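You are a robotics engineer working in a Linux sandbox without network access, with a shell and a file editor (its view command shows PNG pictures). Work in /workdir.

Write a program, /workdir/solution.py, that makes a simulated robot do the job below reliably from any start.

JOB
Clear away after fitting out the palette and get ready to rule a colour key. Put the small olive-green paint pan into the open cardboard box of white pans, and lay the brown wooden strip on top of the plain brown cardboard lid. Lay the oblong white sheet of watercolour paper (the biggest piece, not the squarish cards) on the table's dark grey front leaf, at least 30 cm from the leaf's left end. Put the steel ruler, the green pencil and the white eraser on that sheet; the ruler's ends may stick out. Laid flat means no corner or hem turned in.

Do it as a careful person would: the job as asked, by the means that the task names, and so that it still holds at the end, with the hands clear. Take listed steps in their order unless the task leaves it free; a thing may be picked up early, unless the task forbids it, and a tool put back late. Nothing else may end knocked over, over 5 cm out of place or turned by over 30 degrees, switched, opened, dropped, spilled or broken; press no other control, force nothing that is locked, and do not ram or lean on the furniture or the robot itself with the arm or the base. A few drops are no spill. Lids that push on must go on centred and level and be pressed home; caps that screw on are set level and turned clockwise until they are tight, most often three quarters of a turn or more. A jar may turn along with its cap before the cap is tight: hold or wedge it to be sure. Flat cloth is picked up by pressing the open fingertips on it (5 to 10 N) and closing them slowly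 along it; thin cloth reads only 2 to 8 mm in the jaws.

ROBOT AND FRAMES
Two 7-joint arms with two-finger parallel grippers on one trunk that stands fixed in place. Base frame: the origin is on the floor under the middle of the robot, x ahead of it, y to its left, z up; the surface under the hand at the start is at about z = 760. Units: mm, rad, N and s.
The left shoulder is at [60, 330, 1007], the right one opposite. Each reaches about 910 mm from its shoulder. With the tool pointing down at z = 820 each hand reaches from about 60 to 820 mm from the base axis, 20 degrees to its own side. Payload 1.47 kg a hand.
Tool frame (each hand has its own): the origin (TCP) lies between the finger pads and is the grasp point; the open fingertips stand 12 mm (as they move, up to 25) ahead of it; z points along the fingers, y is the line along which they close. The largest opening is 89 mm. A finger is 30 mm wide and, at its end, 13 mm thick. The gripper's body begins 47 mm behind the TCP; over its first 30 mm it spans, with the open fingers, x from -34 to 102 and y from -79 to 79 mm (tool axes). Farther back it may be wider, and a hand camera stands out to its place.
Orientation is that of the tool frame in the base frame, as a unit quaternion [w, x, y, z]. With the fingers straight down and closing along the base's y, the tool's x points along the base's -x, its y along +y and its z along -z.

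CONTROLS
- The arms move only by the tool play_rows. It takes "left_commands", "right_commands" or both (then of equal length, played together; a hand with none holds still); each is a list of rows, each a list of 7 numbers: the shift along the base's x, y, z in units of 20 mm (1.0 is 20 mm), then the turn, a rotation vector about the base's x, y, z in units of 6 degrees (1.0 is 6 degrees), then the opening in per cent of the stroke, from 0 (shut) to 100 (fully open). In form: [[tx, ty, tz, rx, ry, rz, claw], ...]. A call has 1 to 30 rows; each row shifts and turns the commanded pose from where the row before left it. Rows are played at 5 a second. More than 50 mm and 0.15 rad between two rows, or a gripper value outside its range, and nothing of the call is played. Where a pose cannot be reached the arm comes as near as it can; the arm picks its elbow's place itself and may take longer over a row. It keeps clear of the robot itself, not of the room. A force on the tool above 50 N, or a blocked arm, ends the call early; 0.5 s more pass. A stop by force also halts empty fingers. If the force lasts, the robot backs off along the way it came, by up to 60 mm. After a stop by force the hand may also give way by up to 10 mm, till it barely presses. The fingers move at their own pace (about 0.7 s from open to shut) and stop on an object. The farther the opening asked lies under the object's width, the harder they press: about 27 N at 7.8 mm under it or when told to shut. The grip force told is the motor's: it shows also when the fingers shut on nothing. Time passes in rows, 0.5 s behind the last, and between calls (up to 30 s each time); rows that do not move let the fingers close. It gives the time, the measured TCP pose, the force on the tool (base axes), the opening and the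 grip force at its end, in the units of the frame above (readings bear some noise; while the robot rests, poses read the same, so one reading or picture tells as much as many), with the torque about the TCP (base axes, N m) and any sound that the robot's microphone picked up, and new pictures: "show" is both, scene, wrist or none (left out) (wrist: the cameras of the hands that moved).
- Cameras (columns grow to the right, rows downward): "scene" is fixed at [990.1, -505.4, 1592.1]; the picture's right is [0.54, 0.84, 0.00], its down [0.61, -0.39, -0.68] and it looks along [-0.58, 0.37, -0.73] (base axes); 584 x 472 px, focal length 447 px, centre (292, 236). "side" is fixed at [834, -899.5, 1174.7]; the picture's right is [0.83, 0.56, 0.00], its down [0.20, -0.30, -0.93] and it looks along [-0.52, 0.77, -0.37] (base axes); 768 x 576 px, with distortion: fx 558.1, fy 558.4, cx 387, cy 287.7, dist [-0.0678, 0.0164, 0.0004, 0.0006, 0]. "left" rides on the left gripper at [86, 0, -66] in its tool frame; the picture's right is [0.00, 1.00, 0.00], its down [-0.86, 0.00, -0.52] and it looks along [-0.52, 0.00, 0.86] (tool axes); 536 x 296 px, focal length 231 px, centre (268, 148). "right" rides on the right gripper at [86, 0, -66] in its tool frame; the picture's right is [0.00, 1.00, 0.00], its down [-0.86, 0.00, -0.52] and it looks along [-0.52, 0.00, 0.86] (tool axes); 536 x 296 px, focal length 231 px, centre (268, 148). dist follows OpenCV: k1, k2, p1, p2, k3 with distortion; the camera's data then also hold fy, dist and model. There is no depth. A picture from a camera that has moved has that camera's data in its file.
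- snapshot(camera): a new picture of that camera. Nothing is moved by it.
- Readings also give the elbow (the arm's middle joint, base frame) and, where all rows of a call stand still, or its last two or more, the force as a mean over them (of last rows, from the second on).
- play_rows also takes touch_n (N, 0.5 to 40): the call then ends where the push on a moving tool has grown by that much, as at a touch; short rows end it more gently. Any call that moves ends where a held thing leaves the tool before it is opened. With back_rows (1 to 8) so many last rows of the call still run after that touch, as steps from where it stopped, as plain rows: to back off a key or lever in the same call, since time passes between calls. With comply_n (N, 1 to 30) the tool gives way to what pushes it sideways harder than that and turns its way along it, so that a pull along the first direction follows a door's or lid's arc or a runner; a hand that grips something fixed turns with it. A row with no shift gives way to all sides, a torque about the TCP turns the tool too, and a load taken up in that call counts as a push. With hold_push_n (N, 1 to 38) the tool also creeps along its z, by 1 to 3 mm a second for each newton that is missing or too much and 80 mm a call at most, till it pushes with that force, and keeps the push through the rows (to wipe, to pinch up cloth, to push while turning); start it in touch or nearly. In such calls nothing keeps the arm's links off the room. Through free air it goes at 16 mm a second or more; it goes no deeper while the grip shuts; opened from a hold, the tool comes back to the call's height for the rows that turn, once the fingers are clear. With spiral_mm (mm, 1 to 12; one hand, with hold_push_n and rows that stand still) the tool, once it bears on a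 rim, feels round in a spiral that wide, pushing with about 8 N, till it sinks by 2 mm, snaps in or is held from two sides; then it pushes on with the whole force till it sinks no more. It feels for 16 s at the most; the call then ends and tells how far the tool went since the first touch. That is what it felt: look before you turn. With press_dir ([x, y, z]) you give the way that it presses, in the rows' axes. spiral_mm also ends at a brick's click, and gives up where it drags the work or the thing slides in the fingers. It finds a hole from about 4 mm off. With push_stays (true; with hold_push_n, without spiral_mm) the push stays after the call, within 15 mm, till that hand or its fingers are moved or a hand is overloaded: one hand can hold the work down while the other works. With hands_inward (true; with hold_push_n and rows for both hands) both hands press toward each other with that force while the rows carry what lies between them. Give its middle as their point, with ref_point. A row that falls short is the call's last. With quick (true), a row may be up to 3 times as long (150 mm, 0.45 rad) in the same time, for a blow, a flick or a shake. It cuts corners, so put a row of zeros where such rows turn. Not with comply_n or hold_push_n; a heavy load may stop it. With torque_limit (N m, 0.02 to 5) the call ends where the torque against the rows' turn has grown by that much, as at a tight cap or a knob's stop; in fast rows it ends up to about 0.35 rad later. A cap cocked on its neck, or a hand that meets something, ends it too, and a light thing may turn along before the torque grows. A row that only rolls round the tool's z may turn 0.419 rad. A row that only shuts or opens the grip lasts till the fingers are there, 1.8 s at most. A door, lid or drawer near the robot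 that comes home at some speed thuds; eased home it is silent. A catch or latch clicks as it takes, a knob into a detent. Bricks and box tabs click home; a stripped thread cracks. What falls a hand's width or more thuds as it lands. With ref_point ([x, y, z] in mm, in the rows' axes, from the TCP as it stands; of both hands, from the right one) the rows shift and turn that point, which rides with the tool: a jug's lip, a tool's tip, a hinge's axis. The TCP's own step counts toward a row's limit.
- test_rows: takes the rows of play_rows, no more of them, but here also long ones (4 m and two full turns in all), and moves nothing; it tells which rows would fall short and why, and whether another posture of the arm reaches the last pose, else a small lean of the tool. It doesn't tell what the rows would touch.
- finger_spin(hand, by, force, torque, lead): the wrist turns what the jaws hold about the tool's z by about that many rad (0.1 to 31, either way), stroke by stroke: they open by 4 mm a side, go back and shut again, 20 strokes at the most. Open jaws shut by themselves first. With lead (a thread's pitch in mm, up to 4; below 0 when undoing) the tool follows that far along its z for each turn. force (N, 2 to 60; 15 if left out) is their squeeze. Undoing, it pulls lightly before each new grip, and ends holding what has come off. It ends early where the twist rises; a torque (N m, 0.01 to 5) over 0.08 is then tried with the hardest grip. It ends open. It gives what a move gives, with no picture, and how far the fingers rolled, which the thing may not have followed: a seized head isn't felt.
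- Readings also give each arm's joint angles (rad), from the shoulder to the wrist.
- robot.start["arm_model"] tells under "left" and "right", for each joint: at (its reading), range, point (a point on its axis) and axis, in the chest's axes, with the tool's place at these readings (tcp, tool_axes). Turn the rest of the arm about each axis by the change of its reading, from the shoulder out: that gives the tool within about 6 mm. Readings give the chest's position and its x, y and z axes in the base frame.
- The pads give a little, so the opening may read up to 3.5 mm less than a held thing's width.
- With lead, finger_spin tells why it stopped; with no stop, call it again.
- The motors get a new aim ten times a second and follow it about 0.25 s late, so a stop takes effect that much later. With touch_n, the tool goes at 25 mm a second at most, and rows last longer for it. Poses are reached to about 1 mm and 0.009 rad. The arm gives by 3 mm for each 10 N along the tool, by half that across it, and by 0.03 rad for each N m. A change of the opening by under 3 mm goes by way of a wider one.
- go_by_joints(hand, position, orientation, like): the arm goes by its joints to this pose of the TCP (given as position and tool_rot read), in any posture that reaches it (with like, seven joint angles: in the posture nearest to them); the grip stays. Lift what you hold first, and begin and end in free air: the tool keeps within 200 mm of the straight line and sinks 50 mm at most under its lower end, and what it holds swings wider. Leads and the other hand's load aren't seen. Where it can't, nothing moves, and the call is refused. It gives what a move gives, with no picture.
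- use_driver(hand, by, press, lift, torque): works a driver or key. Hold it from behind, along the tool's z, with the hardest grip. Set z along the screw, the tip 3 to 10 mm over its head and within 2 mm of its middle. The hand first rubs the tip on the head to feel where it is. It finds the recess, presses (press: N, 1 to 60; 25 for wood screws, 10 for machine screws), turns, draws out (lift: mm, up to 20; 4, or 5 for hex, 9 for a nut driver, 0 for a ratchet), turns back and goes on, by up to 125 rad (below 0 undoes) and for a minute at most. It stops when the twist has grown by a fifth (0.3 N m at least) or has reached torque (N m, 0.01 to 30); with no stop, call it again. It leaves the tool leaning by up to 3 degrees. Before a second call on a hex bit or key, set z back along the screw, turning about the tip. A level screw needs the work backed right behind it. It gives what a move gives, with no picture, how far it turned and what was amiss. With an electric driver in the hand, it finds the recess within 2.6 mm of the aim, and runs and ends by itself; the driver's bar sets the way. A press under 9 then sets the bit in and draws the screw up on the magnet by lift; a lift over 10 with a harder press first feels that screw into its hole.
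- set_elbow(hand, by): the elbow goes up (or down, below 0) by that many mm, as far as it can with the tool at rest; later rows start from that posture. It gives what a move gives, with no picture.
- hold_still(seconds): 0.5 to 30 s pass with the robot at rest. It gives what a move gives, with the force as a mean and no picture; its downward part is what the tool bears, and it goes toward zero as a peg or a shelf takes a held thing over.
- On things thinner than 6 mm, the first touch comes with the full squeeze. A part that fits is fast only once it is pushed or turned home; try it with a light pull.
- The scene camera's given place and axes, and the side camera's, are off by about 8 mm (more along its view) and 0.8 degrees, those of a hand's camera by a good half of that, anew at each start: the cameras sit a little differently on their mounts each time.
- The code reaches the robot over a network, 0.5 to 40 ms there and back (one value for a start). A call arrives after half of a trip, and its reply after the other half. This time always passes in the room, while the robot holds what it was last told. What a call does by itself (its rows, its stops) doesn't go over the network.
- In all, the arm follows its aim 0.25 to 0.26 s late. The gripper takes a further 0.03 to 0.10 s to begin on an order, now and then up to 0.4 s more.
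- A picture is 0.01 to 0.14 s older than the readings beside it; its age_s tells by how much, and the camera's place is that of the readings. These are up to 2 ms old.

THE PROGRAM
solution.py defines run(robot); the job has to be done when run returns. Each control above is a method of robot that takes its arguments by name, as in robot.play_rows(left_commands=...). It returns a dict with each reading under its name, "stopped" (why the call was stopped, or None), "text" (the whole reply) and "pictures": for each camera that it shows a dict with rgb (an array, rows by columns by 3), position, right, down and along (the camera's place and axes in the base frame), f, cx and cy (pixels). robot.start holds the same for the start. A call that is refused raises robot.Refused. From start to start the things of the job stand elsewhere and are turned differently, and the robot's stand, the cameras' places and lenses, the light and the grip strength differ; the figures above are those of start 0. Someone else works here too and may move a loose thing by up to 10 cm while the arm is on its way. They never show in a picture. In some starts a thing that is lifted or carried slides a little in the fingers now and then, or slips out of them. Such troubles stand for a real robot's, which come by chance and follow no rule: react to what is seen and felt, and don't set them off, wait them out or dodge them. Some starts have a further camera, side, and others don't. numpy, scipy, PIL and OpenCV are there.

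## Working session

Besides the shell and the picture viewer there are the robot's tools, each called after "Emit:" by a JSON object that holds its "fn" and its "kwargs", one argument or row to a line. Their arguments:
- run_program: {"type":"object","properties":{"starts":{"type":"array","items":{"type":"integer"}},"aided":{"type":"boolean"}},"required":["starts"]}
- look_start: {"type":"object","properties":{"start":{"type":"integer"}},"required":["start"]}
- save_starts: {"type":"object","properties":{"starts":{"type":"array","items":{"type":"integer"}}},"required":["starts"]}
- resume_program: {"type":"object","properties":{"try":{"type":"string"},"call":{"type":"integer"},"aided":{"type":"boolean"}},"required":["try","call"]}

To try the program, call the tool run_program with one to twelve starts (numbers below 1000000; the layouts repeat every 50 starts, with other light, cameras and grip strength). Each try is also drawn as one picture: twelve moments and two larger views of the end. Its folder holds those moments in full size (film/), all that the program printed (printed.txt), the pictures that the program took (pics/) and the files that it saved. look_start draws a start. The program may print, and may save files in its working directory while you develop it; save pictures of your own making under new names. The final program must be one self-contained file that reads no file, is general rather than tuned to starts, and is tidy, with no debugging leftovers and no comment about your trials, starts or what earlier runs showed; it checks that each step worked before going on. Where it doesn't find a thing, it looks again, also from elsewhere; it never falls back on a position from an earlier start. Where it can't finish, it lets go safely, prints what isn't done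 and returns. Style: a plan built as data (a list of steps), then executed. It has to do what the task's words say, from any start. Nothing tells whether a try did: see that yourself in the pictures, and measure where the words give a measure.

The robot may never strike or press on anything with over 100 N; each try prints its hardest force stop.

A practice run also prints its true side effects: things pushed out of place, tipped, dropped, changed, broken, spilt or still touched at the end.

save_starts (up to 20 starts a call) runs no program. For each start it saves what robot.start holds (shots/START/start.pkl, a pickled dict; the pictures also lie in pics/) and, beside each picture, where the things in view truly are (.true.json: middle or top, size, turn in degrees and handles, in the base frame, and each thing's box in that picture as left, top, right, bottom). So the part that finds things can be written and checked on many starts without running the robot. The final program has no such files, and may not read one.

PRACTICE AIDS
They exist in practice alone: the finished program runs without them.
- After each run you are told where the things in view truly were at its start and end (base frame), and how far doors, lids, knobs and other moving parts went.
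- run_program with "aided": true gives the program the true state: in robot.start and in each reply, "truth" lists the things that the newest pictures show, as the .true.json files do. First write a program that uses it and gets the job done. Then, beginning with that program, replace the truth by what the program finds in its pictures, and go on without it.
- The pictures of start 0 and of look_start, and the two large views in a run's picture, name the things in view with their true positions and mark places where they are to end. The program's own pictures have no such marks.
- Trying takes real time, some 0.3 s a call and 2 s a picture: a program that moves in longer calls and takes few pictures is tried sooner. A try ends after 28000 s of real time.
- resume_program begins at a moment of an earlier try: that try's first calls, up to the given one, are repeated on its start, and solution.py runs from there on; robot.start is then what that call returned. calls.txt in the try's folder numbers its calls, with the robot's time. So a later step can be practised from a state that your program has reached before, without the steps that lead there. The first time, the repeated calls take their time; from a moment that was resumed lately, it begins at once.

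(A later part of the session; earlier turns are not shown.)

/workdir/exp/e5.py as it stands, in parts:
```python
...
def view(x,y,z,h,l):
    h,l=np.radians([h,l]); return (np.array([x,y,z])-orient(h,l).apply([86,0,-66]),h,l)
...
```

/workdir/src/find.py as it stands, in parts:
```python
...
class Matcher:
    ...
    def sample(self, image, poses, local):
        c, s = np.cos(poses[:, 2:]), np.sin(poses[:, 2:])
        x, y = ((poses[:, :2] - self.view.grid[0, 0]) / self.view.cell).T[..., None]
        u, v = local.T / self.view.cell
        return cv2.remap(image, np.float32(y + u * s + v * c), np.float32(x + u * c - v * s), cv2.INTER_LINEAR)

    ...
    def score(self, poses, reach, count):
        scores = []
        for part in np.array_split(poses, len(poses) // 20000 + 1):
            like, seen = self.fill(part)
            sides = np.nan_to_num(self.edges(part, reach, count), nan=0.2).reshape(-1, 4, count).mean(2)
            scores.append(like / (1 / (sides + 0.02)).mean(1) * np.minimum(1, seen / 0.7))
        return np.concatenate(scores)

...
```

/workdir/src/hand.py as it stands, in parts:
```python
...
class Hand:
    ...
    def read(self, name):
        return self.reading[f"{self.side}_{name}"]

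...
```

```bash
cd /workdir; cat src/find.py src/hand.py
```

```text
# ------------------------------------------------------------------ finding things

def likeness(colours, mean, spread):
    d2 = (((colours - np.float32(mean)) / np.float32(spread)) ** 2).sum(-1)
    return 1 / (1 + (d2 / 1.5) ** 2)


class Matcher:
    """Scores how well an oblong of one kind fits a top view. Poses are rows of (x, y, angle).

    The outlines of the `others`, given as (kind, pose), hardly count as the oblong's own.
    """

    def __init__(self, view, kind, others=()):
        self.view, self.kind = view, kind
        body = kind.bands[-1][0] - kind.bands[-2][0] if kind.bands else kind.length
        self.half = np.array([body, kind.width]) / 2
        rim = np.maximum(likeness(view.colour, kind.colour, kind.spread), 0.85 * view.burnt * kind.white)
        inner = likeness(view.colour, *kind.filling) if kind.filling else rim
        self.layers = np.dstack([view.colour * np.float32([1, 2, 2]), rim])
        taken = sum((pose.gap(other.size, view.grid) < 0 for other, pose in others), np.zeros(view.seen.shape))
        self.cover = np.dstack([inner * view.seen, view.seen, taken]).astype(np.float32)

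    def sample(self, image, poses, local):
        c, s = np.cos(poses[:, 2:]), np.sin(poses[:, 2:])
        x, y = ((poses[:, :2] - self.view.grid[0, 0]) / self.view.cell).T[..., None]
        u, v = local.T / self.view.cell
        return cv2.remap(image, np.float32(y + u * s + v * c), np.float32(x + u * c - v * s), cv2.INTER_LINEAR)

    def fill(self, poses):
        """The likeness of the oblong's inside, and the share of it that is in view."""
        span = self.half - min(10, self.half[1] * 0.55)
        rows = np.linspace(-1, 1, 3 if self.kind.width < 50 else 6)
        local = np.array([(u, v) for u in np.linspace(-1, 1, 7) for v in rows]) * span
        like, seen, _ = self.sample(self.cover, poses, local).mean(1).T
        return like / (seen + 1e-3), seen

    def edges(self, poses, reach, count):
        """At `count` points a side: how well the outline parts the kind's colour from another."""
        along = np.linspace(-0.85, 0.85, count)
        normals = np.repeat([(1, 0), (-1, 0), (0, 1), (0, -1)], count, axis=0)
        points = (normals + np.tile(along, 4)[:, None] * (normals == 0)) * self.half
        inner, outer = points - normals * np.minimum(reach, self.half * 0.6), points + normals * reach
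        inside, outside = (self.sample(self.layers, poses, p) for p in (inner, outer))
        within, without = (self.sample(self.cover, poses, p) for p in (inner, outer))
        step = np.linalg.norm(inside[..., :3] - outside[..., :3], axis=-1)
        if self.kind.shadowed:
            step = np.maximum(inside[..., 0] - outside[..., 0], 0)
        edge = step / (step + 0.15) * (0.3 + 0.7 * inside[..., 3])
        if not self.kind.white:     # only white things are met on their own colour
            edge *= 1 - 0.7 * outside[..., 3]
        edge *= 1 - 0.6 * np.minimum(abs(within[..., 2] - without[..., 2]), 1)
        return np.where(within[..., 1] * without[..., 1] > 0.99, edge, np.nan)

    def score(self, poses, reach, count):
        scores = []
        for part in np.array_split(poses, len(poses) // 20000 + 1):
            like, seen = self.fill(part)
            sides = np.nan_to_num(self.edges(part, reach, count), nan=0.2).reshape(-1, 4, count).mean(2)
            scores.append(like / (1 / (sides + 0.02)).mean(1) * np.minimum(1, seen / 0.7))
        return np.concatenate(scores)

    def refine(self, pose):
        steps = np.array(list(itertools.product(range(-2, 3), repeat=3))) / (1, 1, self.half.max())
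        for size, reach in ((2.5, 4.0), (1.2, 2.5), (0.6, 2.0), (0.3, 2.0)):
            for _ in range(4):
                trials = pose + steps * size
                scores = self.score(trials, reach, 16)
                if scores.max() <= scores[len(steps) // 2]:
                    break
                pose = trials[scores.argmax()]
        return float(self.score(pose[None], 3.0, 16)[0]), self.by_bands(pose) if self.kind.bands else pose

    def by_bands(self, pose):
        """The pose of the whole of a banded thing, from that of its body."""
        shifts = np.arange(-20, 20, 0.25)
        tries = np.array([(*(pose[:2] + shift * direction(pose[2])), pose[2] + flip)
                          for flip in (0, np.pi) for shift in shifts])
        strip = np.array([(u, v) for u in (0.5, 1.5, 2.5, 3.5) for v in (-1.5, 0, 1.5)])

        def redness(place, way):
            return self.sample(self.layers, tries, strip * way + (place, 0))[..., 1].mean(1)

        return tries[sum(step * (redness(at, 1) - redness(at, -1)) for at, step in self.kind.bands).argmax()]

    def search(self, allowed):
        """The best fits whose middles lie in the allowed cells, as (score, pose), best first."""
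        step = 3 * self.view.cell if self.kind.shadowed else float(np.clip(self.half[1] / 2, 3, 6))
        every = max(1, round(step / self.view.cell))
        size = max(1, round(self.half[1] / self.view.cell))
        likely = (cv2.blur(self.cover[..., 0], (size, size)) > 0.25) & allowed
        if self.kind.filling:
            likely &= cv2.blur(self.layers[..., 3] * self.view.seen, (3 * size, 3 * size)) > 0.02
        spots = self.view.grid[::every, ::every][likely[::every, ::every]]
        if not len(spots):
            return []
        angles = np.arange(0, np.pi, min(0.26, 1.3 * step / np.linalg.norm(self.half)))
        poses = np.c_[np.repeat(spots, len(angles), axis=0), np.tile(angles, len(spots))]
        scores = self.score(poses, step, 4)
        fits = []
        while len(fits) < 8 and scores.max() > 0.03:
            best = poses[scores.argmax()]
            fits.append(self.refine(best))
            close = np.linalg.norm(poses[:, :2] - best[:2], axis=1) < 4 * step
            scores[close & (abs(wrap(poses[:, 2] - best[2], np.pi)) < 0.5)] = 0
        return sorted(fits, key=lambda fit: -fit[0])


def find_leaf(shots):
    """The leaf's pose, with its long axis pointing to the robot's left."""
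    view = TopView(shots, TABLE_Z, TABLE_BOUNDS, 1.5)
    matcher = Matcher(view, LEAF)
    window = tuple(int(side / view.cell) for side in LEAF.size)
    cover = cv2.blur(matcher.cover[..., 0], window, borderType=cv2.BORDER_CONSTANT)
    x, y = view.grid[np.unravel_index(cover.argmax(), cover.shape)]
    poses = np.array([(x + dx, y + dy, np.pi / 2 + turn) for dx in range(-40, 41, 4)
                      for dy in range(-80, 81, 4) for turn in np.arange(-0.06, 0.061, 0.006)])
    score, pose = matcher.refine(poses[matcher.score(poses, 5.0, 16).argmax()])
    if score < 0.15:
        raise Trouble("the front leaf is not to be seen")
    return Pose(*pose)


def outline_in(shot, kind, pose):
    """How plainly the shot shows each point of the thing's outline about there (NaN: hidden)."""
    view = TopView([shot], pose.z + kind.height, around(pose, kind.length / 2 + kind.width / 2 + 12), 1.0)
    near = np.array([(pose.x + dx, pose.y + dy, pose.angle) for dx in (0, -3, 3) for dy in (0, -3, 3)])
    return max(Matcher(view, kind).edges(near, 3.5, 16), key=np.nansum)


def high_parts(shots, kind, pose, above):
    """The points of what a box holds that stand higher than the level `above`, by parallax."""
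    grid = make_grid(*around(pose, kind.length * 0.7), 0.8)
    levels = np.arange(pose.z + 2, pose.z + kind.height + 3, 2.0)
    misfits = []
    for z in levels:
        greys = [shot.from_above(grid, z)[0].mean(2) for shot in shots]
        details = [grey - cv2.GaussianBlur(grey, (0, 0), 5) for grey in greys]
        misfits.append(cv2.GaussianBlur(np.var(details, axis=0), (0, 0), 3))
    misfits = np.array(misfits)
    high = misfits[levels > above + 3].min(0) + 0.001 < 0.7 * misfits[levels < above].min(0)
    high = cv2.morphologyEx(np.uint8(high), cv2.MORPH_OPEN, np.ones((4, 4))) > 0
    return grid[high & (pose.gap(kind.size, grid) < -7)]
# ------------------------------------------------------------------ the hands

OPEN = 89.0                                   # the widest opening
FINGER = np.array([30.0, 13.0])               # a finger's width and thickness
CAMERA_IN_TOOL = np.array([86.0, 0.0, -66.0])
TRAVEL_Z = TABLE_Z + 76                       # of the tool's centre: clears all that lies about
TOUCH = 3.0                                   # the push that counts as a touch


def fingertip(opening):
    """How far the fingertips stand ahead of the tool's centre."""
    return float(np.interp(opening, (0, 15, 30, 40, 50, 70, 89), (24.3, 25.5, 25, 24.1, 23, 18.7, 12.3)))


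@dataclass(frozen=True)
class Station:
    """A pose of the tool: its centre, the way to its camera's side and its fingers' lean that way."""
    x: float
    y: float
    z: float
    heading: float
    lean: float

    @staticmethod
    def of_camera(x, y, z, heading, lean):
        turned = Station(0, 0, 0, heading, lean).rotation.apply(CAMERA_IN_TOOL)
        return Station(*(np.array([x, y, z]) - turned), heading, lean)

    @staticmethod
    def touching(spot, heading, lean, opening):
        """The station at which the fingertips touch a surface on both sides of the spot."""
        drop = fingertip(opening) * np.cos(lean) + FINGER[0] / 2 * np.sin(lean)
        return Station(spot.x, spot.y, spot.z + drop, heading, lean)

    @property
    def at(self):
        return np.array([self.x, self.y, self.z])

    @property
    def rotation(self):
        return Rotation.from_euler("ZYX", [self.heading, -self.lean, np.pi])

    def raised(self, by):
        return replace(self, z=self.z + by)

    def lifted(self):
        return replace(self, z=max(self.z, TRAVEL_Z))

    def carried(self, origin, target, turn):
        """Where the tool is once it has taken a thing from origin to target, turning it so."""
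        local = origin.axes @ (self.at[:2] - origin.xy)
        x, y = replace(target, angle=origin.angle + turn).to_world(local)
        return Station(x, y, self.z + target.z - origin.z, self.heading + turn, self.lean)


class Hand:
    """One arm with its gripper and camera."""

    def __init__(self, robot, side):
        self.robot, self.side, self.reading = robot, side, robot.start
        self.shoulder = np.add(robot.start["chest position"], robot.start["arm_model"][side]["point"][0])
        self.mount = np.zeros(6)
        self.grip = OPEN
        self.load = None       # the kind that is held, and its middle's offset along the heading
        self.heading = self.bearing(self.read("position"))

    def read(self, name):
        return self.reading[f"{self.side}_{name}"]

    def bearing(self, point):
        return np.arctan2(point[1] - self.shoulder[1], point[0] - self.shoulder[0])

    def natural(self, heading, point):
        """Of the headings a full turn apart, that which twists the wrist least at this point."""
        return self.bearing(point) + wrap(heading - self.bearing(point))

    def strain(self, station):
        """A cost that grows as the station nears the limits of the arm's reach or the wrist's turn."""
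        fingers = np.append(np.sin(station.lean) * direction(station.heading), -np.cos(station.lean))
        wrist = station.at - 247 * fingers - self.shoulder
        along = wrist @ fingers
        stretch = np.hypot(along, np.linalg.norm(wrist - along * fingers) - 76)
        twist = abs(station.heading - self.bearing(station.at))
        crossing = -np.sign(self.shoulder[1]) * station.y
        return ((max(0, stretch - 580) / 25) ** 2 + (max(0, 220 - stretch) / 40) ** 2 + stretch / 1000
                + (max(0, twist - 1.9) / 0.4) ** 2 + twist / 10 + (max(0, crossing - 60) / 80) ** 2)

    @property
    def rotation(self):
        return Rotation.from_quat(np.roll(self.read("tool_rot"), -1))

    def here(self):
        x, y, z = self.rotation.apply([1, 0, 0])
        self.heading += wrap(np.arctan2(y, x) - self.heading)
        return Station(*self.read("position"), self.heading, np.arcsin(z))

    def row(self, shift=(0, 0, 0), turn=(0, 0, 0)):
        return [float(v) for v in (*np.divide(shift, 20), *np.degrees(turn) / 6, self.grip / OPEN * 100)]

    def rows(self, stations, step=40.0, turn=0.13):
        """Rows that lead through the stations in straight lines."""
        rows, last, rotation = [], self.here(), self.rotation
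        for goal in stations:
            swing = np.array([goal.heading - last.heading, goal.lean - last.lean])
            count = int(np.ceil(max(np.linalg.norm(goal.at - last.at) / step, np.linalg.norm(swing) / turn)))
            for i in range(1, count + 1):
                after = Station(0, 0, 0, *(swing * i / count + (last.heading, last.lean))).rotation
                rows.append(self.row((goal.at - last.at) / count, (after * rotation.inv()).as_rotvec()))
                rotation = after
            last = goal
        return rows

    def route(self, goal, start=None):
        """The stations on the way to the goal: up, across and down."""
        return [(start or self.here()).lifted(), goal.lifted(), goal]

    def reaches(self, stations):
        for turn in (0.6, 1.5):
            rows = self.rows(stations, step=2000, turn=turn)
            if len(rows) <= 30:
                return "fall short" not in self.robot.test_rows(**{f"{self.side}_commands": rows})["text"]
        return False

    def play(self, rows, **options):
        """Plays the rows; returns why they were stopped, if they were."""
        for first in range(0, len(rows), 30):
            part = rows[first:first + 30]
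            self.reading = self.robot.play_rows(**{f"{self.side}_commands": part}, **options)
            if self.reading["stopped"]:
                break
            self.heading += sum(np.radians(row[5] * 6) for row in part)
        self.here()
        if self.load and not self.holds(self.load[0]):
            kind, self.load = self.load[0], None
            raise Slipped(f"the {kind.name} slipped out of the fingers")
        return self.reading["stopped"]

    def go(self, stations):
        pace = (30.0, 0.11) if self.load else (40.0, 0.13)
        stopped = self.play(self.rows(stations, *pace) + [self.row()] * 2)
        if stopped:
            raise Trouble(f"the {self.side} arm was stopped: {stopped}")

    def rise(self):
        self.go([self.here().lifted()])

    def feel_down(self, goal, beyond=6.0):
        """Lowers the tool till it touches or is that far under the goal; returns its height over the goal."""
        here = self.here()
        if np.linalg.norm((goal.at - here.at)[:2]) > 8:
            raise Trouble(f"the {self.side} arm fell short")
        for stations, step in (([replace(goal, z=here.z - 3), goal.raised(7)], 4.0),
                               ([goal.raised(4), goal.raised(-beyond)], 1.5)):
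            if self.play(self.rows(stations, step) + [self.row()], touch_n=TOUCH):
                break
        return self.here().z - goal.z

    def nudge_up(self, by):
        self.play([self.row((0, 0, by))])

    def set_grip(self, opening):
        self.grip = float(np.clip(opening, 0, OPEN))
        self.play([self.row()] * 3)

    def holds(self, kind):
        return -3.5 < self.read("opening") - kind.width < 2.5

    def shot(self, reading=None):
        """The hand camera's picture in that reading, or a new one."""
        pictures = (reading or self.robot.snapshot(camera=self.side))["pictures"]
        half, tip = self.read("opening") / 2, fingertip(self.read("opening"))
        finger = np.array([(x, half + y, tip + z) for x in (-15, 15)
                           for y, z in ((-1, 0), (7, 0), (14, -17), (28, -60), (-2, -60))])
        hidden = [self.rotation.apply(finger * (1, side, 1)) + self.read("position") for side in (1, -1)]
        if self.load:
            kind, offset = self.load
            here = self.here()
            corners = Pose(here.x, here.y, here.heading).offset(offset).corners(kind.size + (16, 8))
            hidden.append(np.array([(*xy, here.z - 22 + z) for xy in corners for z in (-10, kind.height + 4)]))
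        return Shot(pictures[self.side], self.mount, hidden)
```

```bash
cd /workdir; cat src/bench.py src/work.py
```

```text
# ------------------------------------------------------------------ what is known of the table

# Camera places (x, y, z, heading, lean) of the left and the right hand that together see the table.
SURVEY = (((500, 540, 1140, 0, 0.38), (500, -520, 1140, 0, 0.38)),
          ((720, 330, 1110, 0, 0.54), (720, -400, 1110, 0, 0.54)),
          ((620, 90, 1060, -1.22, 0.49), (480, -220, 1140, 0, 0.38)),
          ((480, 230, 1140, 0, 0.38), (700, -150, 1060, 1.22, 0.49)))
REST = {"left": Station(380, 500, 1020, 0, 0.17), "right": Station(380, -500, 1020, 0, 0.17)}
SURE, LIKELY = 0.3, 0.15      # scores of a fit that is believed, and of one worth a closer look


class Bench:
    """The two hands, and where they last saw each thing."""

    def __init__(self, robot):
        self.robot = robot
        self.hands = [Hand(robot, side) for side in ("left", "right")]
        self.chart = ColourChart()
        self.leaf = None
        self.poses, self.outlines = {}, {}
        self.misses = Counter()    # close looks that did not show a thing; each shifts the next viewpoint
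        self.doubted = {}          # where a thing was last thought to have been moved from
        self.snags = []            # spots where the fingers or their load met something unseen
        self.working = set(self.hands)
        self.latest = None         # the last close shot, as long as nothing was touched since

    def use(self, hand):
        """Makes room for this hand (None: for neither) by sending the other to rest."""
        for other in self.hands:
            if other is not hand and other in self.working:
                other.go(other.route(REST[other.side]))
        self.working = {hand}

    def survey(self):
        """Shots of the whole table, by both hands."""
        first = self.leaf is None
        shots = [hand.shot(hand.reading) for hand in self.hands if first and hand.reading is self.robot.start]
        self.working, self.latest = set(self.hands), None
        for places in SURVEY:
            rows = [hand.rows(hand.route(Station.of_camera(*place))) for hand, place in zip(self.hands, places)]
            count = max(map(len, rows)) + 2
            left, right = (r + [hand.row()] * (count - len(r)) for hand, r in zip(self.hands, rows))
            for i in range(0, count, 30):
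                reading = self.robot.play_rows(left_commands=left[i:i + 30], right_commands=right[i:i + 30],
                                               show="wrist" if i + 30 >= count else "none")
            for hand, place in zip(self.hands, places):
                hand.reading, hand.heading = reading, place[3]
                shots.append(hand.shot(reading))
        if first:
            calibrate(shots, [hand.mount for hand in self.hands])
        for shot in shots:
            self.chart.balance(shot)
        if first:
            self.leaf = find_leaf(shots)
        return shots

    def take_stock(self):
        shots = self.survey()
        for kind in THINGS:
            fits = self.sight(kind, shots, TABLE_Z, TABLE_BOUNDS, 1.5)
            if fits:
                self.poses[kind] = fits[0][1]

    def sight(self, kind, shots, level, bounds, cell):
        """Where the shots may show the thing lying at that level: (score, pose), best first."""
        view = TopView(shots, level + kind.height, bounds, cell)
        on_table = (view.grid - self.leaf.xy) @ self.leaf.axes[1] < LEAF.width / 2
        others = [known for known in self.poses.items() if kind.shadowed and known[0] is not kind]
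        fits = Matcher(view, kind, others).search(on_table)
        return [(score, Pose(*pose, level)) for score, pose in fits if score > LIKELY]

    def look(self, hand):
        shot = hand.shot()
        self.chart.balance(shot)
        return shot

    def look_down(self, x, y, z):
        """A shot from that camera place, by the hand that gets there most easily."""
        def cost(choice):
            hand, station = choice
            return (hand.strain(station) + 6 * abs(station.lean - 0.47) + 0.2 * abs(station.heading - hand.heading)
                    + 0.5 * (hand not in self.working))

        hand, station = min(((hand, Station.of_camera(x, y, z, hand.bearing((x, y)) + twist, lean))
                             for hand in self.hands for twist in np.linspace(-2.4, 2.4, 13)
                             for lean in (0.3, 0.38, 0.47, 0.55, 0.63, 0.72)), key=cost)
        self.use(hand)
        hand.grip = OPEN
        hand.go(hand.route(station))
        return self.look(hand)

    def look_aside(self, side):
        """A shot from a little to one side of the latest."""
        return self.look_down(*(self.latest.frame()[0] + (-25, 40 * side, 0)))

    def guesses(self, kind):
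        """Rough places where the thing may lie, from ever wider looks."""
        if kind in self.poses:
            last = self.poses[kind]
            yield last
            shot = self.look_down(last.x, last.y, TABLE_Z + 380)
            yield from (pose for _, pose in self.sight(kind, [shot], TABLE_Z, around(last, 400), 1.5)[:2])
        yield from (pose for _, pose in self.sight(kind, self.survey(), TABLE_Z, TABLE_BOUNDS, 1.5)[:3])

    def sees_well(self, kind, pose):
        """Whether the latest shot is a close one from above that place."""
        if self.latest is None:
            return False
        offset = self.latest.frame()[0] - (pose.x, pose.y, pose.z + kind.height)
        return 0.85 < offset[2] / kind.look_from < 1.4 and np.linalg.norm(offset[:2]) < kind.slant * offset[2]

    def over(self, support, kind, pose):
        """Whether a small thing at that pose has its middle over the support."""
        return (kind.width < 50 and support in self.poses
                and self.poses[support].gap(support.size, pose.xy) < 0)

    def level_at(self, kind, pose):
        """The level of what the thing lies on, if it lies there."""
        if self.over(LID, kind, pose):
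            return self.poses[LID].z + LID.height
        if self.over(BOX, kind, pose):
            return self.poses[BOX].z + BOX.height - kind.height
        return TABLE_Z

    def close_look(self, kind, guess):
        """The thing's pose from a close shot, if it is seen there; the farther off, the plainer it must be."""
        aside = 0.7 * kind.slant * kind.look_from * direction(2.4 * self.misses[kind]) * (kind in self.misses)
        pose = guess
        for _ in range(4):
            pose = replace(pose, z=self.level_at(kind, pose))
            if not self.sees_well(kind, pose):
                self.latest = self.look_down(*(pose.xy + aside), pose.z + kind.height + kind.look_from)
            fits = [(score - min(np.linalg.norm(fit.xy - guess.xy) / 300, 0.2), fit) for score, fit
                    in self.sight(kind, [self.latest], pose.z, around(pose, kind.length / 2 + 120), 1.0)]
            if not fits:
                return None
            score, pose = max(fits, key=lambda fit: fit[0])
            if self.sees_well(kind, pose) and pose.z == self.level_at(kind, pose):
                return pose if score > SURE else None
        return None

    def level_in_box(self, kind, pose):
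        """The level that was felt when the thing was laid there, or else one measured by a second shot."""
        laid = self.poses.get(kind)
        if laid and laid.z > TABLE_Z and np.linalg.norm(laid.xy - pose.xy) < 6:
            return laid.z
        shots = [self.latest, self.look_aside(1.5)]
        fits = self.sight(kind, shots[1:], pose.z, around(pose, kind.length / 2 + 30), 1.0)
        if not fits:
            return pose.z
        first, second = ((seen.xy - at[:2]) / (at[2] - pose.z - kind.height)
                         for seen, (at, _) in zip((pose, fits[0][1]), (shot.frame() for shot in shots)))
        return pose.z + (pose.xy - fits[0][1].xy) @ (first - second) / ((first - second) ** 2).sum()

    def locate(self, kind):
        """Looks at the thing from close by, wherever it now is, and notes its pose."""
        for guess in self.guesses(kind):
            pose = self.close_look(kind, guess)
            if pose:
                self.outlines[kind] = outline_in(self.latest, kind, pose)
                if self.over(BOX, kind, pose):
                    pose = replace(pose, z=self.level_in_box(kind, pose))
                self.poses[kind] = pose
                return pose
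            self.latest = None
            self.misses[kind] += 1
        raise Trouble(f"the {kind.name} is not to be seen")

    def confirm(self, kind, hand):
        """Makes sure, by what the hand sees of its outline, that the thing has not been moved.

        A doubt is not raised again once a close look has shown the thing in the same place.
        """
        pose = self.poses[kind]
        if np.linalg.norm(pose.xy - self.doubted.get(kind, np.inf)) < 5:
            return
        pairs = np.c_[outline_in(self.look(hand), kind, pose), self.outlines[kind]]
        pairs = pairs[~np.isnan(pairs).any(1)]
        if len(pairs) >= 6 and pairs[:, 0].mean() + 0.1 < 0.55 * (pairs[:, 1].mean() + 0.1):
            self.doubted[kind] = pose.xy
            raise Trouble(f"the {kind.name} is no longer where it was seen")

    def room(self, points, but):
        """How near the points come to any known thing but those named."""
        return min((pose.gap(kind.size, points).min() for kind, pose in self.poses.items() if kind not in but),
                   default=np.inf)

    def in_the_way(self, points, within, but):
        return [kind for kind, pose in self.poses.items()
                if kind not in but and pose.gap(kind.size, points).min() < within]

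    def snag_cost(self, xy):
        return sum(4.0 for snag in self.snags if np.linalg.norm(snag - xy) < 12)
# ------------------------------------------------------------------ handling

@dataclass(frozen=True)
class Transfer:
    """A way to take a thing to a target pose."""
    hand: Hand
    opening: float
    offset: float       # of the thing's middle from the fingers, along the heading
    pick: Station
    place: Station
    target: Pose


def grasps(bench, kind):
    """Ways to grip the thing where it lies: (cost, hand, opening, offset, station)."""
    pose = bench.poses[kind]
    span = np.clip(kind.length / 2 - 14, 0, 50)
    beneath = [other for other, at in bench.poses.items() if at.gap(other.size, pose.xy) < 0 or other is SHEET]
    for along in np.unique(np.linspace(-span, span, 9).round()):
        spot = pose.offset(along)
        room = bench.room(spot.points((FINGER[0] + 6, kind.width), 4), but=beneath)
        opening = kind.width + 2 * np.clip(room - FINGER[1] - 2, 3.5, 7)
        cost = abs(along) / 25 + max(0, FINGER[1] + 9 - room) / 2 + bench.snag_cost(spot.xy)
        for hand, way, more in itertools.product(bench.hands, (1, -1), np.arange(0, 0.71, 0.1)):
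            if kind.least_lean + more < 0.72:
                heading = hand.natural(pose.angle + (way < 0) * np.pi, spot.xy)
                station = Station.touching(spot, heading, kind.least_lean + more, opening)
                yield cost + 4 * more + hand.strain(station), hand, opening, -way * along, station


def plan_transfer(bench, kind, targets):
    """The easiest transfer to one of the targets, given as (cost, pose), that is within reach."""
    origin, options = bench.poses[kind], []
    for cost, hand, opening, offset, pick in sorted(grasps(bench, kind), key=lambda grasp: grasp[0])[:150]:
        for (target_cost, target), flip in itertools.product(targets, (-np.pi, 0, np.pi)):
            turn = wrap(target.angle - origin.angle, np.pi) + flip
            place = pick.carried(origin, target, turn)
            options.append((cost + target_cost + hand.strain(place) + abs(turn) / 5,
                            Transfer(hand, opening, offset, pick, place, target)))
    for _, way in sorted(options, key=lambda option: option[0])[:40]:
        if way.hand.reaches(way.hand.route(way.pick) + way.hand.route(way.place, way.pick)):
            return way
    raise Trouble(f"the {kind.name} or its place is out of reach")


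def pick_up(bench, kind, way):
    """Grips the thing; returns the transfer, corrected for where on it the fingers closed."""
    hand = way.hand
    hand.grip = way.opening
    hand.go(hand.route(way.pick.raised(kind.height + 22)))
    bench.confirm(kind, hand)
    if hand.feel_down(way.pick) > 5.5:
        bench.snags.append(way.pick.at[:2])
        raise Trouble(f"the fingers met something beside the {kind.name}")
    hand.nudge_up(kind.tip_gap)
    hand.set_grip(kind.width - 8)
    if not hand.holds(kind):
        raise Trouble(f"the fingers missed the {kind.name}")
    hand.load = kind, way.offset
    off = hand.here().at - way.pick.at
    x, y = way.place.at[:2] + off[:2] @ direction(way.pick.heading) * direction(way.place.heading)
    return replace(way, place=replace(way.place, x=x, y=y, z=way.place.z + off[2]))


def carry_z(bench, kind, way):
    """The tool's height on the way: low over the leaf, on which only small things lie."""
    turn = way.place.heading - way.pick.heading
    ground = bench.poses[kind].swept(kind.size + (20, 2 * FINGER[1]), way.target, turn)
    if ((bench.leaf.xy - ground) @ bench.leaf.axes[1]).max() < LEAF.width / 2:
        return max(way.pick.z, way.place.z) + 24
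    return max(TRAVEL_Z, max(way.pick.z, way.place.z) + 24)


def put_down(bench, kind, way, support):
    """Lowers the thing onto the support; over one that would slide under a push it stops just short."""
    hand = way.hand
    if support is not LEAF:
        bench.confirm(support, hand)
    higher = hand.feel_down(way.place, support.give)
    if support.give > 0 and higher < 1.5 - support.give:
        raise Trouble(f"there is nothing under the {kind.name}")
    if higher > 6.5:
        raise Trouble(f"the {kind.name} met something on its way down")
    hand.load = None
    bench.poses[kind] = way.target


def let_go(hand):
    """Opens the fingers a little and draws them up."""
    hand.load = None
    hand.nudge_up(0.5)
    hand.set_grip(hand.read("opening") + 7)
    hand.rise()


def transfer(bench, kind, targets, support):
    """Takes the thing to one of the targets; if it can't be put down there, lays it back."""
    way = plan_transfer(bench, kind, targets)
    hand, z = way.hand, carry_z(bench, kind, way)
    bench.use(hand)
    bench.latest = None
    try:
        way = pick_up(bench, kind, way)
        hand.go([replace(hand.here(), z=z), replace(way.place, z=z)])
        put_down(bench, kind, way, support)
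    except Slipped:
        here = hand.here()
        bench.poses[kind] = Pose(here.x, here.y, here.heading)
        raise
    except Trouble:
        if hand.load:
            bench.snags.append(way.target.xy)
            hand.go([replace(hand.here(), z=z), replace(way.pick, z=z)])
            hand.feel_down(way.pick)
        raise
    finally:
        let_go(hand)


def lay_aside(bench, kind, needed):
    """Moves the thing to the nearest free place on the leaf that is clear of the needed points."""
    origin, spots = bench.poses[kind], []
    for along, across, turn in itertools.product(range(-600, 700, 30), range(-90, 91, 30), range(4)):
        spot = bench.leaf.offset(along, across, turn * np.pi / 4)
        if (bench.leaf.gap(LEAF.size, spot.corners(kind.size)).max() < -35
                and spot.gap(kind.size, needed).min() > 35 and bench.room(spot.points(kind.size), [kind]) > 35):
            spots.append((np.linalg.norm(spot.xy - origin.xy) / 100 + bench.snag_cost(spot.xy), spot))
    transfer(bench, kind, sorted(spots, key=lambda spot: spot[0])[:16], LEAF)
    bench.locate(kind)


def drag(bench, kind, target):
    """Presses the open fingertips on a flat thing and slides it to the target."""
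    origin, opening, options = bench.poses[kind], 70.0, []
    turn = wrap(target.angle - origin.angle, np.pi)
    for hand, way, back, lean in itertools.product(bench.hands, (1, -1), (0, 12, 24), np.arange(0, 0.6, 0.1)):
        spot = origin.offset(across=-way * back)
        start = Station.touching(spot, hand.natural(origin.angle + way * np.pi / 2, spot.xy), lean, opening)
        end = start.carried(origin, target, turn)
        options.append((hand.strain(start) + hand.strain(end) + 4 * lean + back / 20, hand, start, end))
    for _, hand, start, end in sorted(options, key=lambda option: option[0])[:20]:
        if hand.reaches(hand.route(start) + [end, end.lifted()]):
            break
    else:
        raise Trouble(f"the {kind.name} or its place is out of reach")
    bench.use(hand)
    bench.latest, hand.grip = None, opening
    try:
        hand.go(hand.route(start.raised(45)))
        bench.confirm(kind, hand)
        higher = hand.feel_down(start)
        if not -4.5 < higher < 6:
            raise Trouble(f"the fingertips did not land on the {kind.name}")
        rows = hand.rows([end.raised(higher)], step=10, turn=0.03)
        stopped = hand.play(rows + [hand.row()] * 2, hold_push_n=5, press_dir=[0, 0, -1])
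        bench.poses[kind] = Pose(*(target.xy + (hand.here().at - end.at)[:2]), target.angle)
        if stopped:
            raise Trouble(f"sliding the {kind.name} was stopped: {stopped}")
    finally:
        hand.rise()
```

```bash
cd /workdir; cat src/plan.py src/dev.py; cat tools/t_er2.py tools/t_er.py tools/build.py tools/stats.py
```

```text
# ------------------------------------------------------------------ steps
# A step can look at its things, tell from what was seen whether it holds, and be done.

def shortfall(room, wanted=20):
    return float((np.maximum(0, wanted - np.asarray(room)) ** 2).sum()) / 100


@dataclass(frozen=True)
class PutOn:
    """Lays a thing on a support, wholly within an area of that size about the support's middle."""
    thing: Kind
    support: Kind
    area: tuple
    beside: tuple = ()        # what is on the support by then
    turns: tuple = (0.0,)     # angles to the support at which it may be laid

    def __str__(self):
        return f"{self.thing.name} on the {self.support.name}"

    def look(self, bench):
        for kind in (*self.beside, self.support, self.thing):
            bench.locate(kind)

    def margins(self, bench, pose):
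        """How far the thing at that pose stays inside the area's ends and sides."""
        support = bench.poses[self.support]
        return np.divide(self.area, 2) - abs((pose.corners(self.thing.size) - support.xy) @ support.axes.T).max(0)

    def holds(self, bench):
        pose = bench.poses[self.thing]
        under = bench.in_the_way(pose.points(self.thing.size, 4), -2.5, but=[self.thing])
        return self.margins(bench, pose).min() > 0 and not set(under) & set(self.beside)

    def targets(self, bench):
        """For each turn, the place with most room to the area's edges and to other things."""
        support, but = bench.poses[self.support], [self.thing, self.support]

        def cost(spot):
            return (shortfall(self.margins(bench, spot)) + shortfall(bench.room(spot.points(self.thing.size), but))
                    + 100 * (self.margins(bench, spot).min() < 0) + np.linalg.norm(spot.xy - support.xy) / 200)

        spots = [min((support.offset(along, across, turn, self.support.height)
                      for along in (0, -25, 25) for across in range(-50, 51, 2)), key=cost) for turn in self.turns]
        return [(cost(spot), spot) for spot in spots]

    def do(self, bench):
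        targets = self.targets(bench)
        needed = min(targets, key=lambda target: target[0])[1].points(self.thing.size)
        for kind in bench.in_the_way(needed, 3, but=[self.thing, self.support]):
            bench.locate(kind)
            if kind in GRIPPABLE and kind in bench.in_the_way(needed, 3, but=[]):
                return lay_aside(bench, kind, bench.poses[self.support].points(self.area))
        transfer(bench, self.thing, targets, self.support)


class PutIn(PutOn):
    """Lays a thing into an open box, where what is in it leaves room below the rim."""

    def __str__(self):
        return f"{self.thing.name} in the {self.support.name}"

    def holds(self, bench):
        rim = bench.poses[self.support].z + self.support.height
        return super().holds(bench) and bench.poses[self.thing].z + self.thing.height / 2 < rim

    def spots(self, box, high, level, snag_cost):
        """For each turn, the place where thing and fingers keep farthest from walls and high parts."""
        taken = np.array([FINGER[0], self.thing.width + 2 * FINGER[1] + 8])

        def cost(spot):
            crowded = np.exp(-np.maximum(spot.gap(taken, high), 0) / 6).sum() / 60
            walled = shortfall(-box.gap(self.area, spot.corners(taken)).max(), 8) * 10
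            return crowded + walled + np.linalg.norm(spot.xy - box.xy) / 12 + snag_cost(spot.xy)

        shifts = list(itertools.product(range(-24, 25, 3), repeat=2))
        spots = [min((box.offset(*shift, turn, level - box.z) for shift in shifts), key=cost) for turn in self.turns]
        return [(cost(spot), spot) for spot in spots]

    def targets(self, bench):
        box = bench.locate(self.support)
        level = bench.level_at(self.thing, box)
        high = high_parts([bench.latest, bench.look_aside(1), bench.look_aside(-1)], self.support, box, level + 3)
        return self.spots(box, high, level, bench.snag_cost)


@dataclass(frozen=True)
class SlideOntoLeaf:
    """Slides a flat thing onto the leaf, after laying aside what is in its way."""
    thing: Kind
    from_left_end: float
    then: tuple               # the steps that follow on it, whose areas are cleared as well

    def __str__(self):
        return f"{self.thing.name} on the {LEAF.name}"

    def look(self, bench):
        bench.locate(self.thing)

    def holds(self, bench):
        allowed = bench.leaf.offset(-self.from_left_end / 2)
        corners = bench.poses[self.thing].corners(self.thing.size)
        return allowed.gap(LEAF.size - (self.from_left_end, 0), corners).max() < -10

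    def needed(self, bench, target, but=None):
        """The ground of the slide, and that of the following steps but for one thing's own."""
        origin = bench.poses[self.thing]
        path = origin.swept(self.thing.size, target, wrap(target.angle - origin.angle, np.pi))
        return np.concatenate([path] + [target.points(step.area) for step in self.then if step.thing is not but])

    def in_the_way(self, bench, target):
        return [kind for kind, pose in bench.poses.items() if kind is not self.thing
                and pose.gap(kind.size, self.needed(bench, target, kind)).min() < 12]

    def target(self, bench):
        """The place on the leaf, ahead of the thing or to the left of that, with least in the way."""
        ahead = bench.leaf.axes[0] @ (bench.poses[self.thing].xy - bench.leaf.xy)
        limit = LEAF.length / 2 - self.from_left_end - self.thing.length / 2 - 45
        places = [bench.leaf.offset(min(ahead + shift, limit)) for shift in (0, 25, 50, 75)]
        return min(places, key=lambda at: sum(1 if kind in GRIPPABLE else 10 for kind in self.in_the_way(bench, at)))

    def do(self, bench):
        for step in self.then:
            bench.locate(step.thing)
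        target = self.target(bench)
        for kind in GRIPPABLE:
            if kind in self.in_the_way(bench, target):
                lay_aside(bench, kind, self.needed(bench, target, kind))
        bench.locate(self.thing)
        blocking = self.in_the_way(bench, target)
        if blocking:
            raise Trouble(f"the {blocking[0].name} is in the way")
        drag(bench, self.thing, target)


ON_THE_SHEET = (
    PutOn(RULER, SHEET, area=(365, 54)),
    PutOn(PENCIL, SHEET, area=(178, 122), beside=(RULER,)),
    PutOn(ERASER, SHEET, area=(174, 120), beside=(RULER, PENCIL)),
)
PLAN = [
    PutIn(PAN, BOX, area=(110, 96), turns=(0.0, np.pi / 2)),
    PutOn(STRIP, LID, area=(117, 103), turns=(0.7, -0.7, 0.55, -0.55, 0.85, -0.85)),
    SlideOntoLeaf(SHEET, from_left_end=300, then=ON_THE_SHEET),
    *ON_THE_SHEET,
]
TRIES = 12      # for each step


def execute(plan, bench, seen):
    """Works on the first step that is not seen to hold, till a whole round finds nothing to do."""
    def first_open():
        return next((step for step in plan if step not in seen or not step.holds(bench)), None)

    tries, tries_before = Counter(), -1
    while sum(tries.values()) > tries_before:
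        tries_before = sum(tries.values())
        seen.clear()
        while (step := first_open()) is not None:
            try:
                seen.discard(step)
                if tries[step] % 4 == 3:
                    for kind in THINGS:
                        bench.locate(kind)
                step.look(bench)
                seen.add(step)
                if step is not first_open():
                    continue
                if tries[step] < TRIES:
                    seen.discard(step)
                    step.do(bench)
            except Trouble as trouble:
                print(f"{step}: {trouble}")
            tries[step] += 1
            if tries[step] > TRIES:
                return


def run(robot):
    bench, seen = Bench(robot), set()
    for job in (bench.take_stock, lambda: execute(PLAN, bench, seen), lambda: bench.use(None)):
        try:
            job()
        except (Trouble, robot.Refused) as trouble:
            print(trouble)
    undone = [str(step) for step in PLAN if step not in seen or not step.holds(bench)]
    print("Not done: " + "; ".join(undone) if undone else "All done.")
# ---- development logging
import pickle, time
_LOG=[]; _SHOTS=[]; _R=[None]
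def _say(*a):
    _LOG.append(('%6.1f '%_R[0].get('t',0) if _R[0] else '')+' '.join(str(v) for v in a))
def _f(p): return '(%.1f %.1f %.1f° z%.0f)'%(p.x,p.y,np.degrees(p.angle),p.z)
def _s(s): return '[%.1f %.1f %.1f h%.0f l%.0f]'%(s.x,s.y,s.z,np.degrees(s.heading),np.degrees(s.lean))
_print=print
def print(*a):
    _say('PRINT',*a); _print('%.0f'%_R[0]['t'] if _R[0] else '',*a)
_init=Shot.__init__
def _shot_init(self,picture,mount,hidden):
    _init(self,picture,mount,hidden); self.n=len(_SHOTS); _SHOTS.append((dict(picture),hidden,self))
Shot.__init__=_shot_init
def _wrap(owner,name,after):
    f=owner[name] if isinstance(owner,dict) else getattr(owner,name)
    def g(*a,**k):
        t=time.process_time(); r=f(*a,**k); after(r,time.process_time()-t,*a,**k); return r
    owner.__setitem__(name,g) if isinstance(owner,dict) else setattr(owner,name,g)
_play=Hand.play
def _p(self,rows,**k):
    try: return _play(self,rows,**k)
    finally:
        r=_R[0]=self.reading
        if k or r['stopped'] or self.grip<80: _say('    play',self.side[0],len(rows),k or '',_s(self.here()),'o%.1f/%.0f ff%.0f fz%.1f'%(self.read('opening'),self.grip,self.read('finger_force'),self.read('contact_force')[2]),str(r['stopped'] or '')[:90])
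Hand.play=_p
_SIGHTS=[]
def _sight(r,t,self,kind,shots,level,bounds,cell):
    _SIGHTS.append((kind.name,[s.n for s in shots],level,bounds,cell,[(s,p.x,p.y,p.angle) for s,p in r]))
    _say('sight',kind.name,'#%s'%shots[-1].n,'%.1fs'%t,*['%.2f%s'%(s,_f(p)) for s,p in r[:2]])
_wrap(Bench,'sight',_sight)
_wrap(globals(),'find_leaf',lambda r,t,*a:_say('leaf',_f(r),'%.1fs'%t))
_wrap(globals(),'plan_transfer',lambda w,t,b,k,ts:_say('transfer',k.name,w.hand.side,'open %.0f off %.0f'%(w.opening,w.offset),_s(w.pick),_s(w.place),_f(w.target),'%.1fs'%t))
_wrap(Hand,'feel_down',lambda r,t,*a,**k:_say('  touch',round(r,1)))
_wrap(Hand,'reaches',lambda r,t,*a:r or _say('  unreachable'))
_HIGH=[]
_wrap(globals(),'high_parts',lambda r,t,shots,kind,pose,above:(_HIGH.append(([s.n for s in shots],(pose.x,pose.y,pose.angle,pose.z),above)),_say('high',len(r))))
def _outl(r,t,shot,kind,pose): _say('  outline',kind.name,'#%d'%shot.n,'n',int((~np.isnan(r)).sum()),'%.2f'%np.nanmean(np.r_[r,0.3]))
_wrap(globals(),'outline_in',_outl)
_run=run
def run(robot):
    try: _run(robot)
    finally:
        open('log.txt','w').write('\n'.join(_LOG)+'\n')
        pickle.dump(dict(shots=[(p,h,s.mount,s.leaf_colour) for p,h,s in _SHOTS],sights=_SIGHTS,high=_HIGH),open('shots.pkl','wb'))
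_wrap(Bench,'level_in_box',lambda r,t,*a:_say('level','%.1f'%r))
from lib import *
data=[]
for f,n,tag,t,O,(p,h,m,l) in pickle.load(open('/workdir/er.pkl','rb')):
    if tag not in('pos','bare'): continue
    s=Shot(p,m,h); s.leaf_colour=l; T=Pose(*t)
    v=TopView([s],772,around(T,70),1.0); data.append((f[4:],n,tag,T,v,[(KIND[k],Pose(*q)) for k,q in O]))
class M2(Matcher):
    def edges(self, poses, reach, count):
        along = np.linspace(-0.85, 0.85, count)
        normals = np.repeat([(1, 0), (-1, 0), (0, 1), (0, -1)], count, axis=0)
        points = (normals + np.tile(along, 4)[:, None] * (normals == 0)) * self.half
        inner, outer = points - normals * np.minimum(reach, self.half * 0.6), points + normals * reach
        inside, outside = (self.sample(self.layers, poses, p) for p in (inner, outer))
        within, without = (self.sample(self.cover, poses, p) for p in (inner, outer))
        b=self.sample(self.view.burnt,poses,inner)
        step = np.maximum(inside[..., 0] - outside[..., 0], 0)*(1+BOOST*b)+LIFT*b*(1-self.sample(self.view.burnt,poses,outer))
        edge = step / (step + K) * (0.3 + 0.7 * inside[..., 3])
        edge *= 1 - 0.6 * np.minimum(abs(within[..., 2] - without[..., 2]), 1)
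        return np.where(within[..., 1] * without[..., 1] > 0.99, edge, np.nan)
    def score(self, poses, reach, count):
        like, seen = self.fill(poses)
        sides = np.nan_to_num(self.edges(poses, reach, count), nan=0.2).reshape(-1, 4, count).mean(2)
        return like*(1 / (1 / (sides + EPS)).mean(1)-EPS+0.02) * np.minimum(1, seen / 0.7)
for BOOST,LIFT,K,EPS in((0,0,.15,.02),(3,0,.15,.02),(6,0,.15,.02),(3,0,.15,.1),(6,0,.15,.1),(6,0,.15,.3),(3,.1,.15,.1)):
    R={'pos':[],'bare':[],'bare near':[]}
    for f,n,tag,T,v,O in data:
        M=M2(v,ERASER,O); sc,p=M.refine(np.array([T.x+1.5,T.y-1.5,T.angle+.02])); near=np.hypot(*(p[:2]-T.xy))<5 and abs(p[2]-T.angle)<.15
        if tag=='pos': R[tag].append((sc*near,f,n))
        else: R[tag].append((-sc,f,n)); R['bare near'].append((-sc*near,f,n))
    print(BOOST,LIFT,K,EPS,*[k+' '+' '.join('%.2f'%abs(x[0]) for x in sorted(v)[:5])+' |' for k,v in R.items()])
S,d=runshots('017_start69'); print([int(np.exp(s.leaf_colour[1])) for s in S[40:60]])
from lib import *
R={}
tiles=[]
for f,n,tag,t,O,(p,h,m,l) in pickle.load(open('/workdir/er.pkl','rb')):
    s=Shot(p,m,h); s.leaf_colour=l; T=Pose(*t)
    v=TopView([s],772,around(T,150),1.0); M=Matcher(v,ERASER,[(KIND[k],Pose(*q)) for k,q in O]); F=M.search(v.seen)
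    seed=M.refine(np.array(t)+[1.5,-1.5,0.02])
    ok=lambda p:tag in('pos','leaf') and np.hypot(*(p[:2]-T.xy))<8 and abs(wrap(p[2]-T.angle,np.pi))<.2
    near=lambda p:tag in('pos','leaf') and np.hypot(*(p[:2]-T.xy))<20 and abs(wrap(p[2]-T.angle,np.pi))<.5
    R.setdefault(tag+' search',[]).append((max([sc for sc,p in F if ok(p)],default=0),f[4:],n))
    R.setdefault(tag+' false',[]).append((max([sc for sc,p in F if not near(p)],default=0),f[4:],n))
    R.setdefault(tag+' seed',[]).append((seed[0] if ok(seed[1]) or tag=='bare' else 0,f[4:],n))
    if tag=='pos':
        R.setdefault('pos err',[]).append((np.hypot(*(seed[1][:2]-T.xy)),f[4:],n))
        if 'pic' in sys.argv: im=show(TopView([s],772,around(T,45),0.75),110); cv2.putText(im,'%s %.2f'%(f[9:],seed[0]),(2,10),0,.35,(0,0,255),1); tiles.append(im[:120,:120])
for k,v in sorted(R.items()):
    if k in('mat search','mat seed','bare search','leaf seed'): continue
    v.sort(reverse='false' in k or k in('bare seed','pos err')); print('%-12s n%d med %.2f |'%(k,len(v),v[len(v)//2][0]),*['%.2f %s:%d'%x for x in v[:5]])
if tiles:
    while len(tiles)%12: tiles.append(tiles[0]*0)
    cv2.imwrite('/workdir/pics/m.png',np.vstack([np.hstack(tiles[i:i+12]) for i in range(0,len(tiles),12)]))
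import sys
parts=['head','things','cam','see','find','hand','bench','work','plan']+(['dev'] if 'dev' in sys.argv else [])
open('/workdir/solution.py','w').write('\n\n\n'.join(open(f'/workdir/src/{p}.py').read().strip('\n') for p in parts)+'\n')
import sys,glob,re,collections
sc=collections.defaultdict(list); ratio=collections.defaultdict(list)
for pat in sys.argv[1:]:
  for f in sorted(glob.glob(f'/workdir/runs/{pat}/log.txt')):
    run=f.split('/')[-2]; L=open(f).read().split('\n'); base={}
    for i,l in enumerate(L):
        m=re.search(r'outline (.*) #(\d+) n (\d+) ([\d.]+)',l)
        if not m: continue
        k=m[1]
        j=i-1

        s=re.search(r'sight (.*) #(\d+) \S+ ([\d.]+)\(',L[j])
        if s and s[1]==k: sc[k].append((float(s[3]),run[:3]+'/'+run[9:],m[2])); base[k]=float(m[4])
        elif k in base: ratio[k].append((round((float(m[4])+.1)/(base[k]+.1),2),int(m[3]),run[:3]+'/'+run[9:],m[2]))
for k,v in sc.items():
    v=sorted(set(v)); print('%-14s n%d med %.2f low'%(k,len(v),v[len(v)//2][0]),*['%.2f %s:%s |'%x for x in v[:5]])
for k,v in ratio.items():
    v=sorted(v); print('confirm %-14s n%d med %.2f low'%(k,len(v),v[len(v)//2][0]),*['%.2f n%d %s:%s |'%x for x in v[:5]])
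```

```bash
cd /workdir; python3 - <<'E'
import re
p='src/find.py'; s=open(p).read()
s=s.replace("self.cover = np.dstack([inner * view.seen, view.seen, taken]).astype(np.float32)","self.cover = np.dstack([inner * view.seen, view.seen, taken, view.burnt]).astype(np.float32)")
s=s.replace("like, seen, _ = self.sample(self.cover, poses, local).mean(1).T","like, seen = self.sample(self.cover, poses, local).mean(1).T[:2]")
s=s.replace("""        if self.kind.shadowed:
            step = np.maximum(inside[..., 0] - outside[..., 0], 0)
""","""        if self.kind.shadowed:      # a burnt-out top shows only a part of its step in lightness
            step = np.maximum(inside[..., 0] - outside[..., 0], 0) * (1 + 6 * within[..., 3])
""")
s=s.replace("""    def score(self, poses, reach, count):
        scores = []
""","""    def score(self, poses, reach, count):
        \"\"\"The fill times the harmonic mean of the sides, which is eased where a side may lack its shadow.\"\"\"
        scores, ease = [], 0.3 if self.kind.shadowed else 0.02
""")
s=s.replace("scores.append(like / (1 / (sides + 0.02)).mean(1) * np.minimum(1, seen / 0.7))","scores.append(like * (1 / (1 / (sides + ease)).mean(1) - ease + 0.02) * np.minimum(1, seen / 0.7))")
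open(p,'w').write(s)
E
python3 tools/build.py dev; cat tools/lib.py | head -40; time python3 tools/t_er.py
```

```text
import pickle,glob,time,sys,os
import numpy as np
np.set_printoptions(precision=2,suppress=True,linewidth=200)
def load():
    g={'__name__':'__main__'}
    for p in ('head','things','cam','see','find','hand','bench','work','plan'): exec(compile(open(f'/workdir/src/{p}.py').read(),p,'exec'),g)
    return g
G=load(); globals().update({k:v for k,v in G.items() if not k.startswith('__')})
KIND={k.name:k for k in THINGS}
def datasets():
    for f in sorted(glob.glob('/workdir/runs/00[789]*/data.pkl')):
        yield f.split('/')[-2], pickle.load(open(f,'rb'))
def fingers(p,o=88.8):
    A=np.array([p[k] for k in('right','down','along')]); c=np.array([[0,1,0],[-.857,0,-.515],[-.515,0,.857]])
    R=A.T@c; at=np.array(p['position'])-R@[86,0,-66]; half,tip=o/2,fingertip(o)
    f=np.array([(x,half+y,tip+z) for x in(-15,15) for y,z in((-1,0),(7,0),(14,-17),(28,-60),(-2,-60))])
    return [(f*(1,s,1))@R.T+at for s in(1,-1)]
def prep(name,d):
    M=pickle.load(open('/workdir/mounts.pkl','rb'))[name]; S=[];C=[]; ch=ColourChart()
    for p in d['survey']:
        s=Shot(p,M[p['cam']],fingers(p)); ch.balance(s); S.append(s)
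    for p in d['close']:
        s=Shot(p,M[p['cam']],fingers(p)); ch.balance(s); s.tag=p['tag']; C.append(s)
    return S,C
def runshots(folder):
    d=pickle.load(open(glob.glob(f'/workdir/runs/{folder}')[0]+'/shots.pkl','rb')); S=[]
    for p,h,m,l in d['shots']:
        s=Shot(p,m,h); s.leaf_colour=l; s.rgb=p['rgb']; S.append(s)
    return S,d
def show(v,gain=100):
    im=np.exp(v.colour@np.linalg.inv(TopView.OPPONENT).T)*gain*v.seen[...,None]
    return np.ascontiguousarray(np.clip(im,0,255).astype(np.uint8)[::-1,::-1,::-1])
def tp(t):
    if 'corners' in t:
        C=np.array(t['corners'])[:,:2]; e=C[1]-C[0]+C[2]-C[3]; return Pose(*C.mean(0),np.arctan2(e[1],e[0]))
    return Pose(*t['centre'][:2],np.radians(t['yaw']+(90 if t['size'][0]<t['size'][1] else 0)))
bare false   n25 med 0.35 | 0.93 start64:43 0.87 start61:42 0.62 start68:78 0.52 start5:42 0.50 start56:45
bare seed    n25 med 0.16 | 0.33 start12:52 0.30 start67:48 0.29 start64:43 0.22 start63:44 0.21 start66:53
leaf false   n25 med 0.21 | 0.56 start61:27 0.37 start66:27 0.34 start67:26 0.33 start51:27 0.32 start57:27
leaf search  n25 med 0.86 | 0.00 start58:27 0.18 start68:26 0.73 start69:26 0.82 start63:27 0.83 start56:29
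mat false    n18 med 0.40 | 0.63 start72:10 0.57 start3:10 0.56 start57:10 0.52 start0:10 0.52 start51:10
pos err      n52 med 1.12 | 2.38 start63:90 2.25 start68:101 2.11 start67:65 2.00 start61:47 1.98 start65:66
pos false    n52 med 0.36 | 0.58 start58:55 0.51 start56:50 0.46 start12:67 0.46 start2:51 0.46 start0:58
pos search   n52 med 0.57 | 0.00 start2:51 0.00 start69:53 0.00 start69:75 0.43 start57:76 0.45 start65:57
pos seed     n52 med 0.57 | 0.36 start69:75 0.43 start57:76 0.43 start69:53 0.45 start12:65 0.45 start65:57
real	0m53.165s
user	0m53.392s
sys	0m5.105s
```

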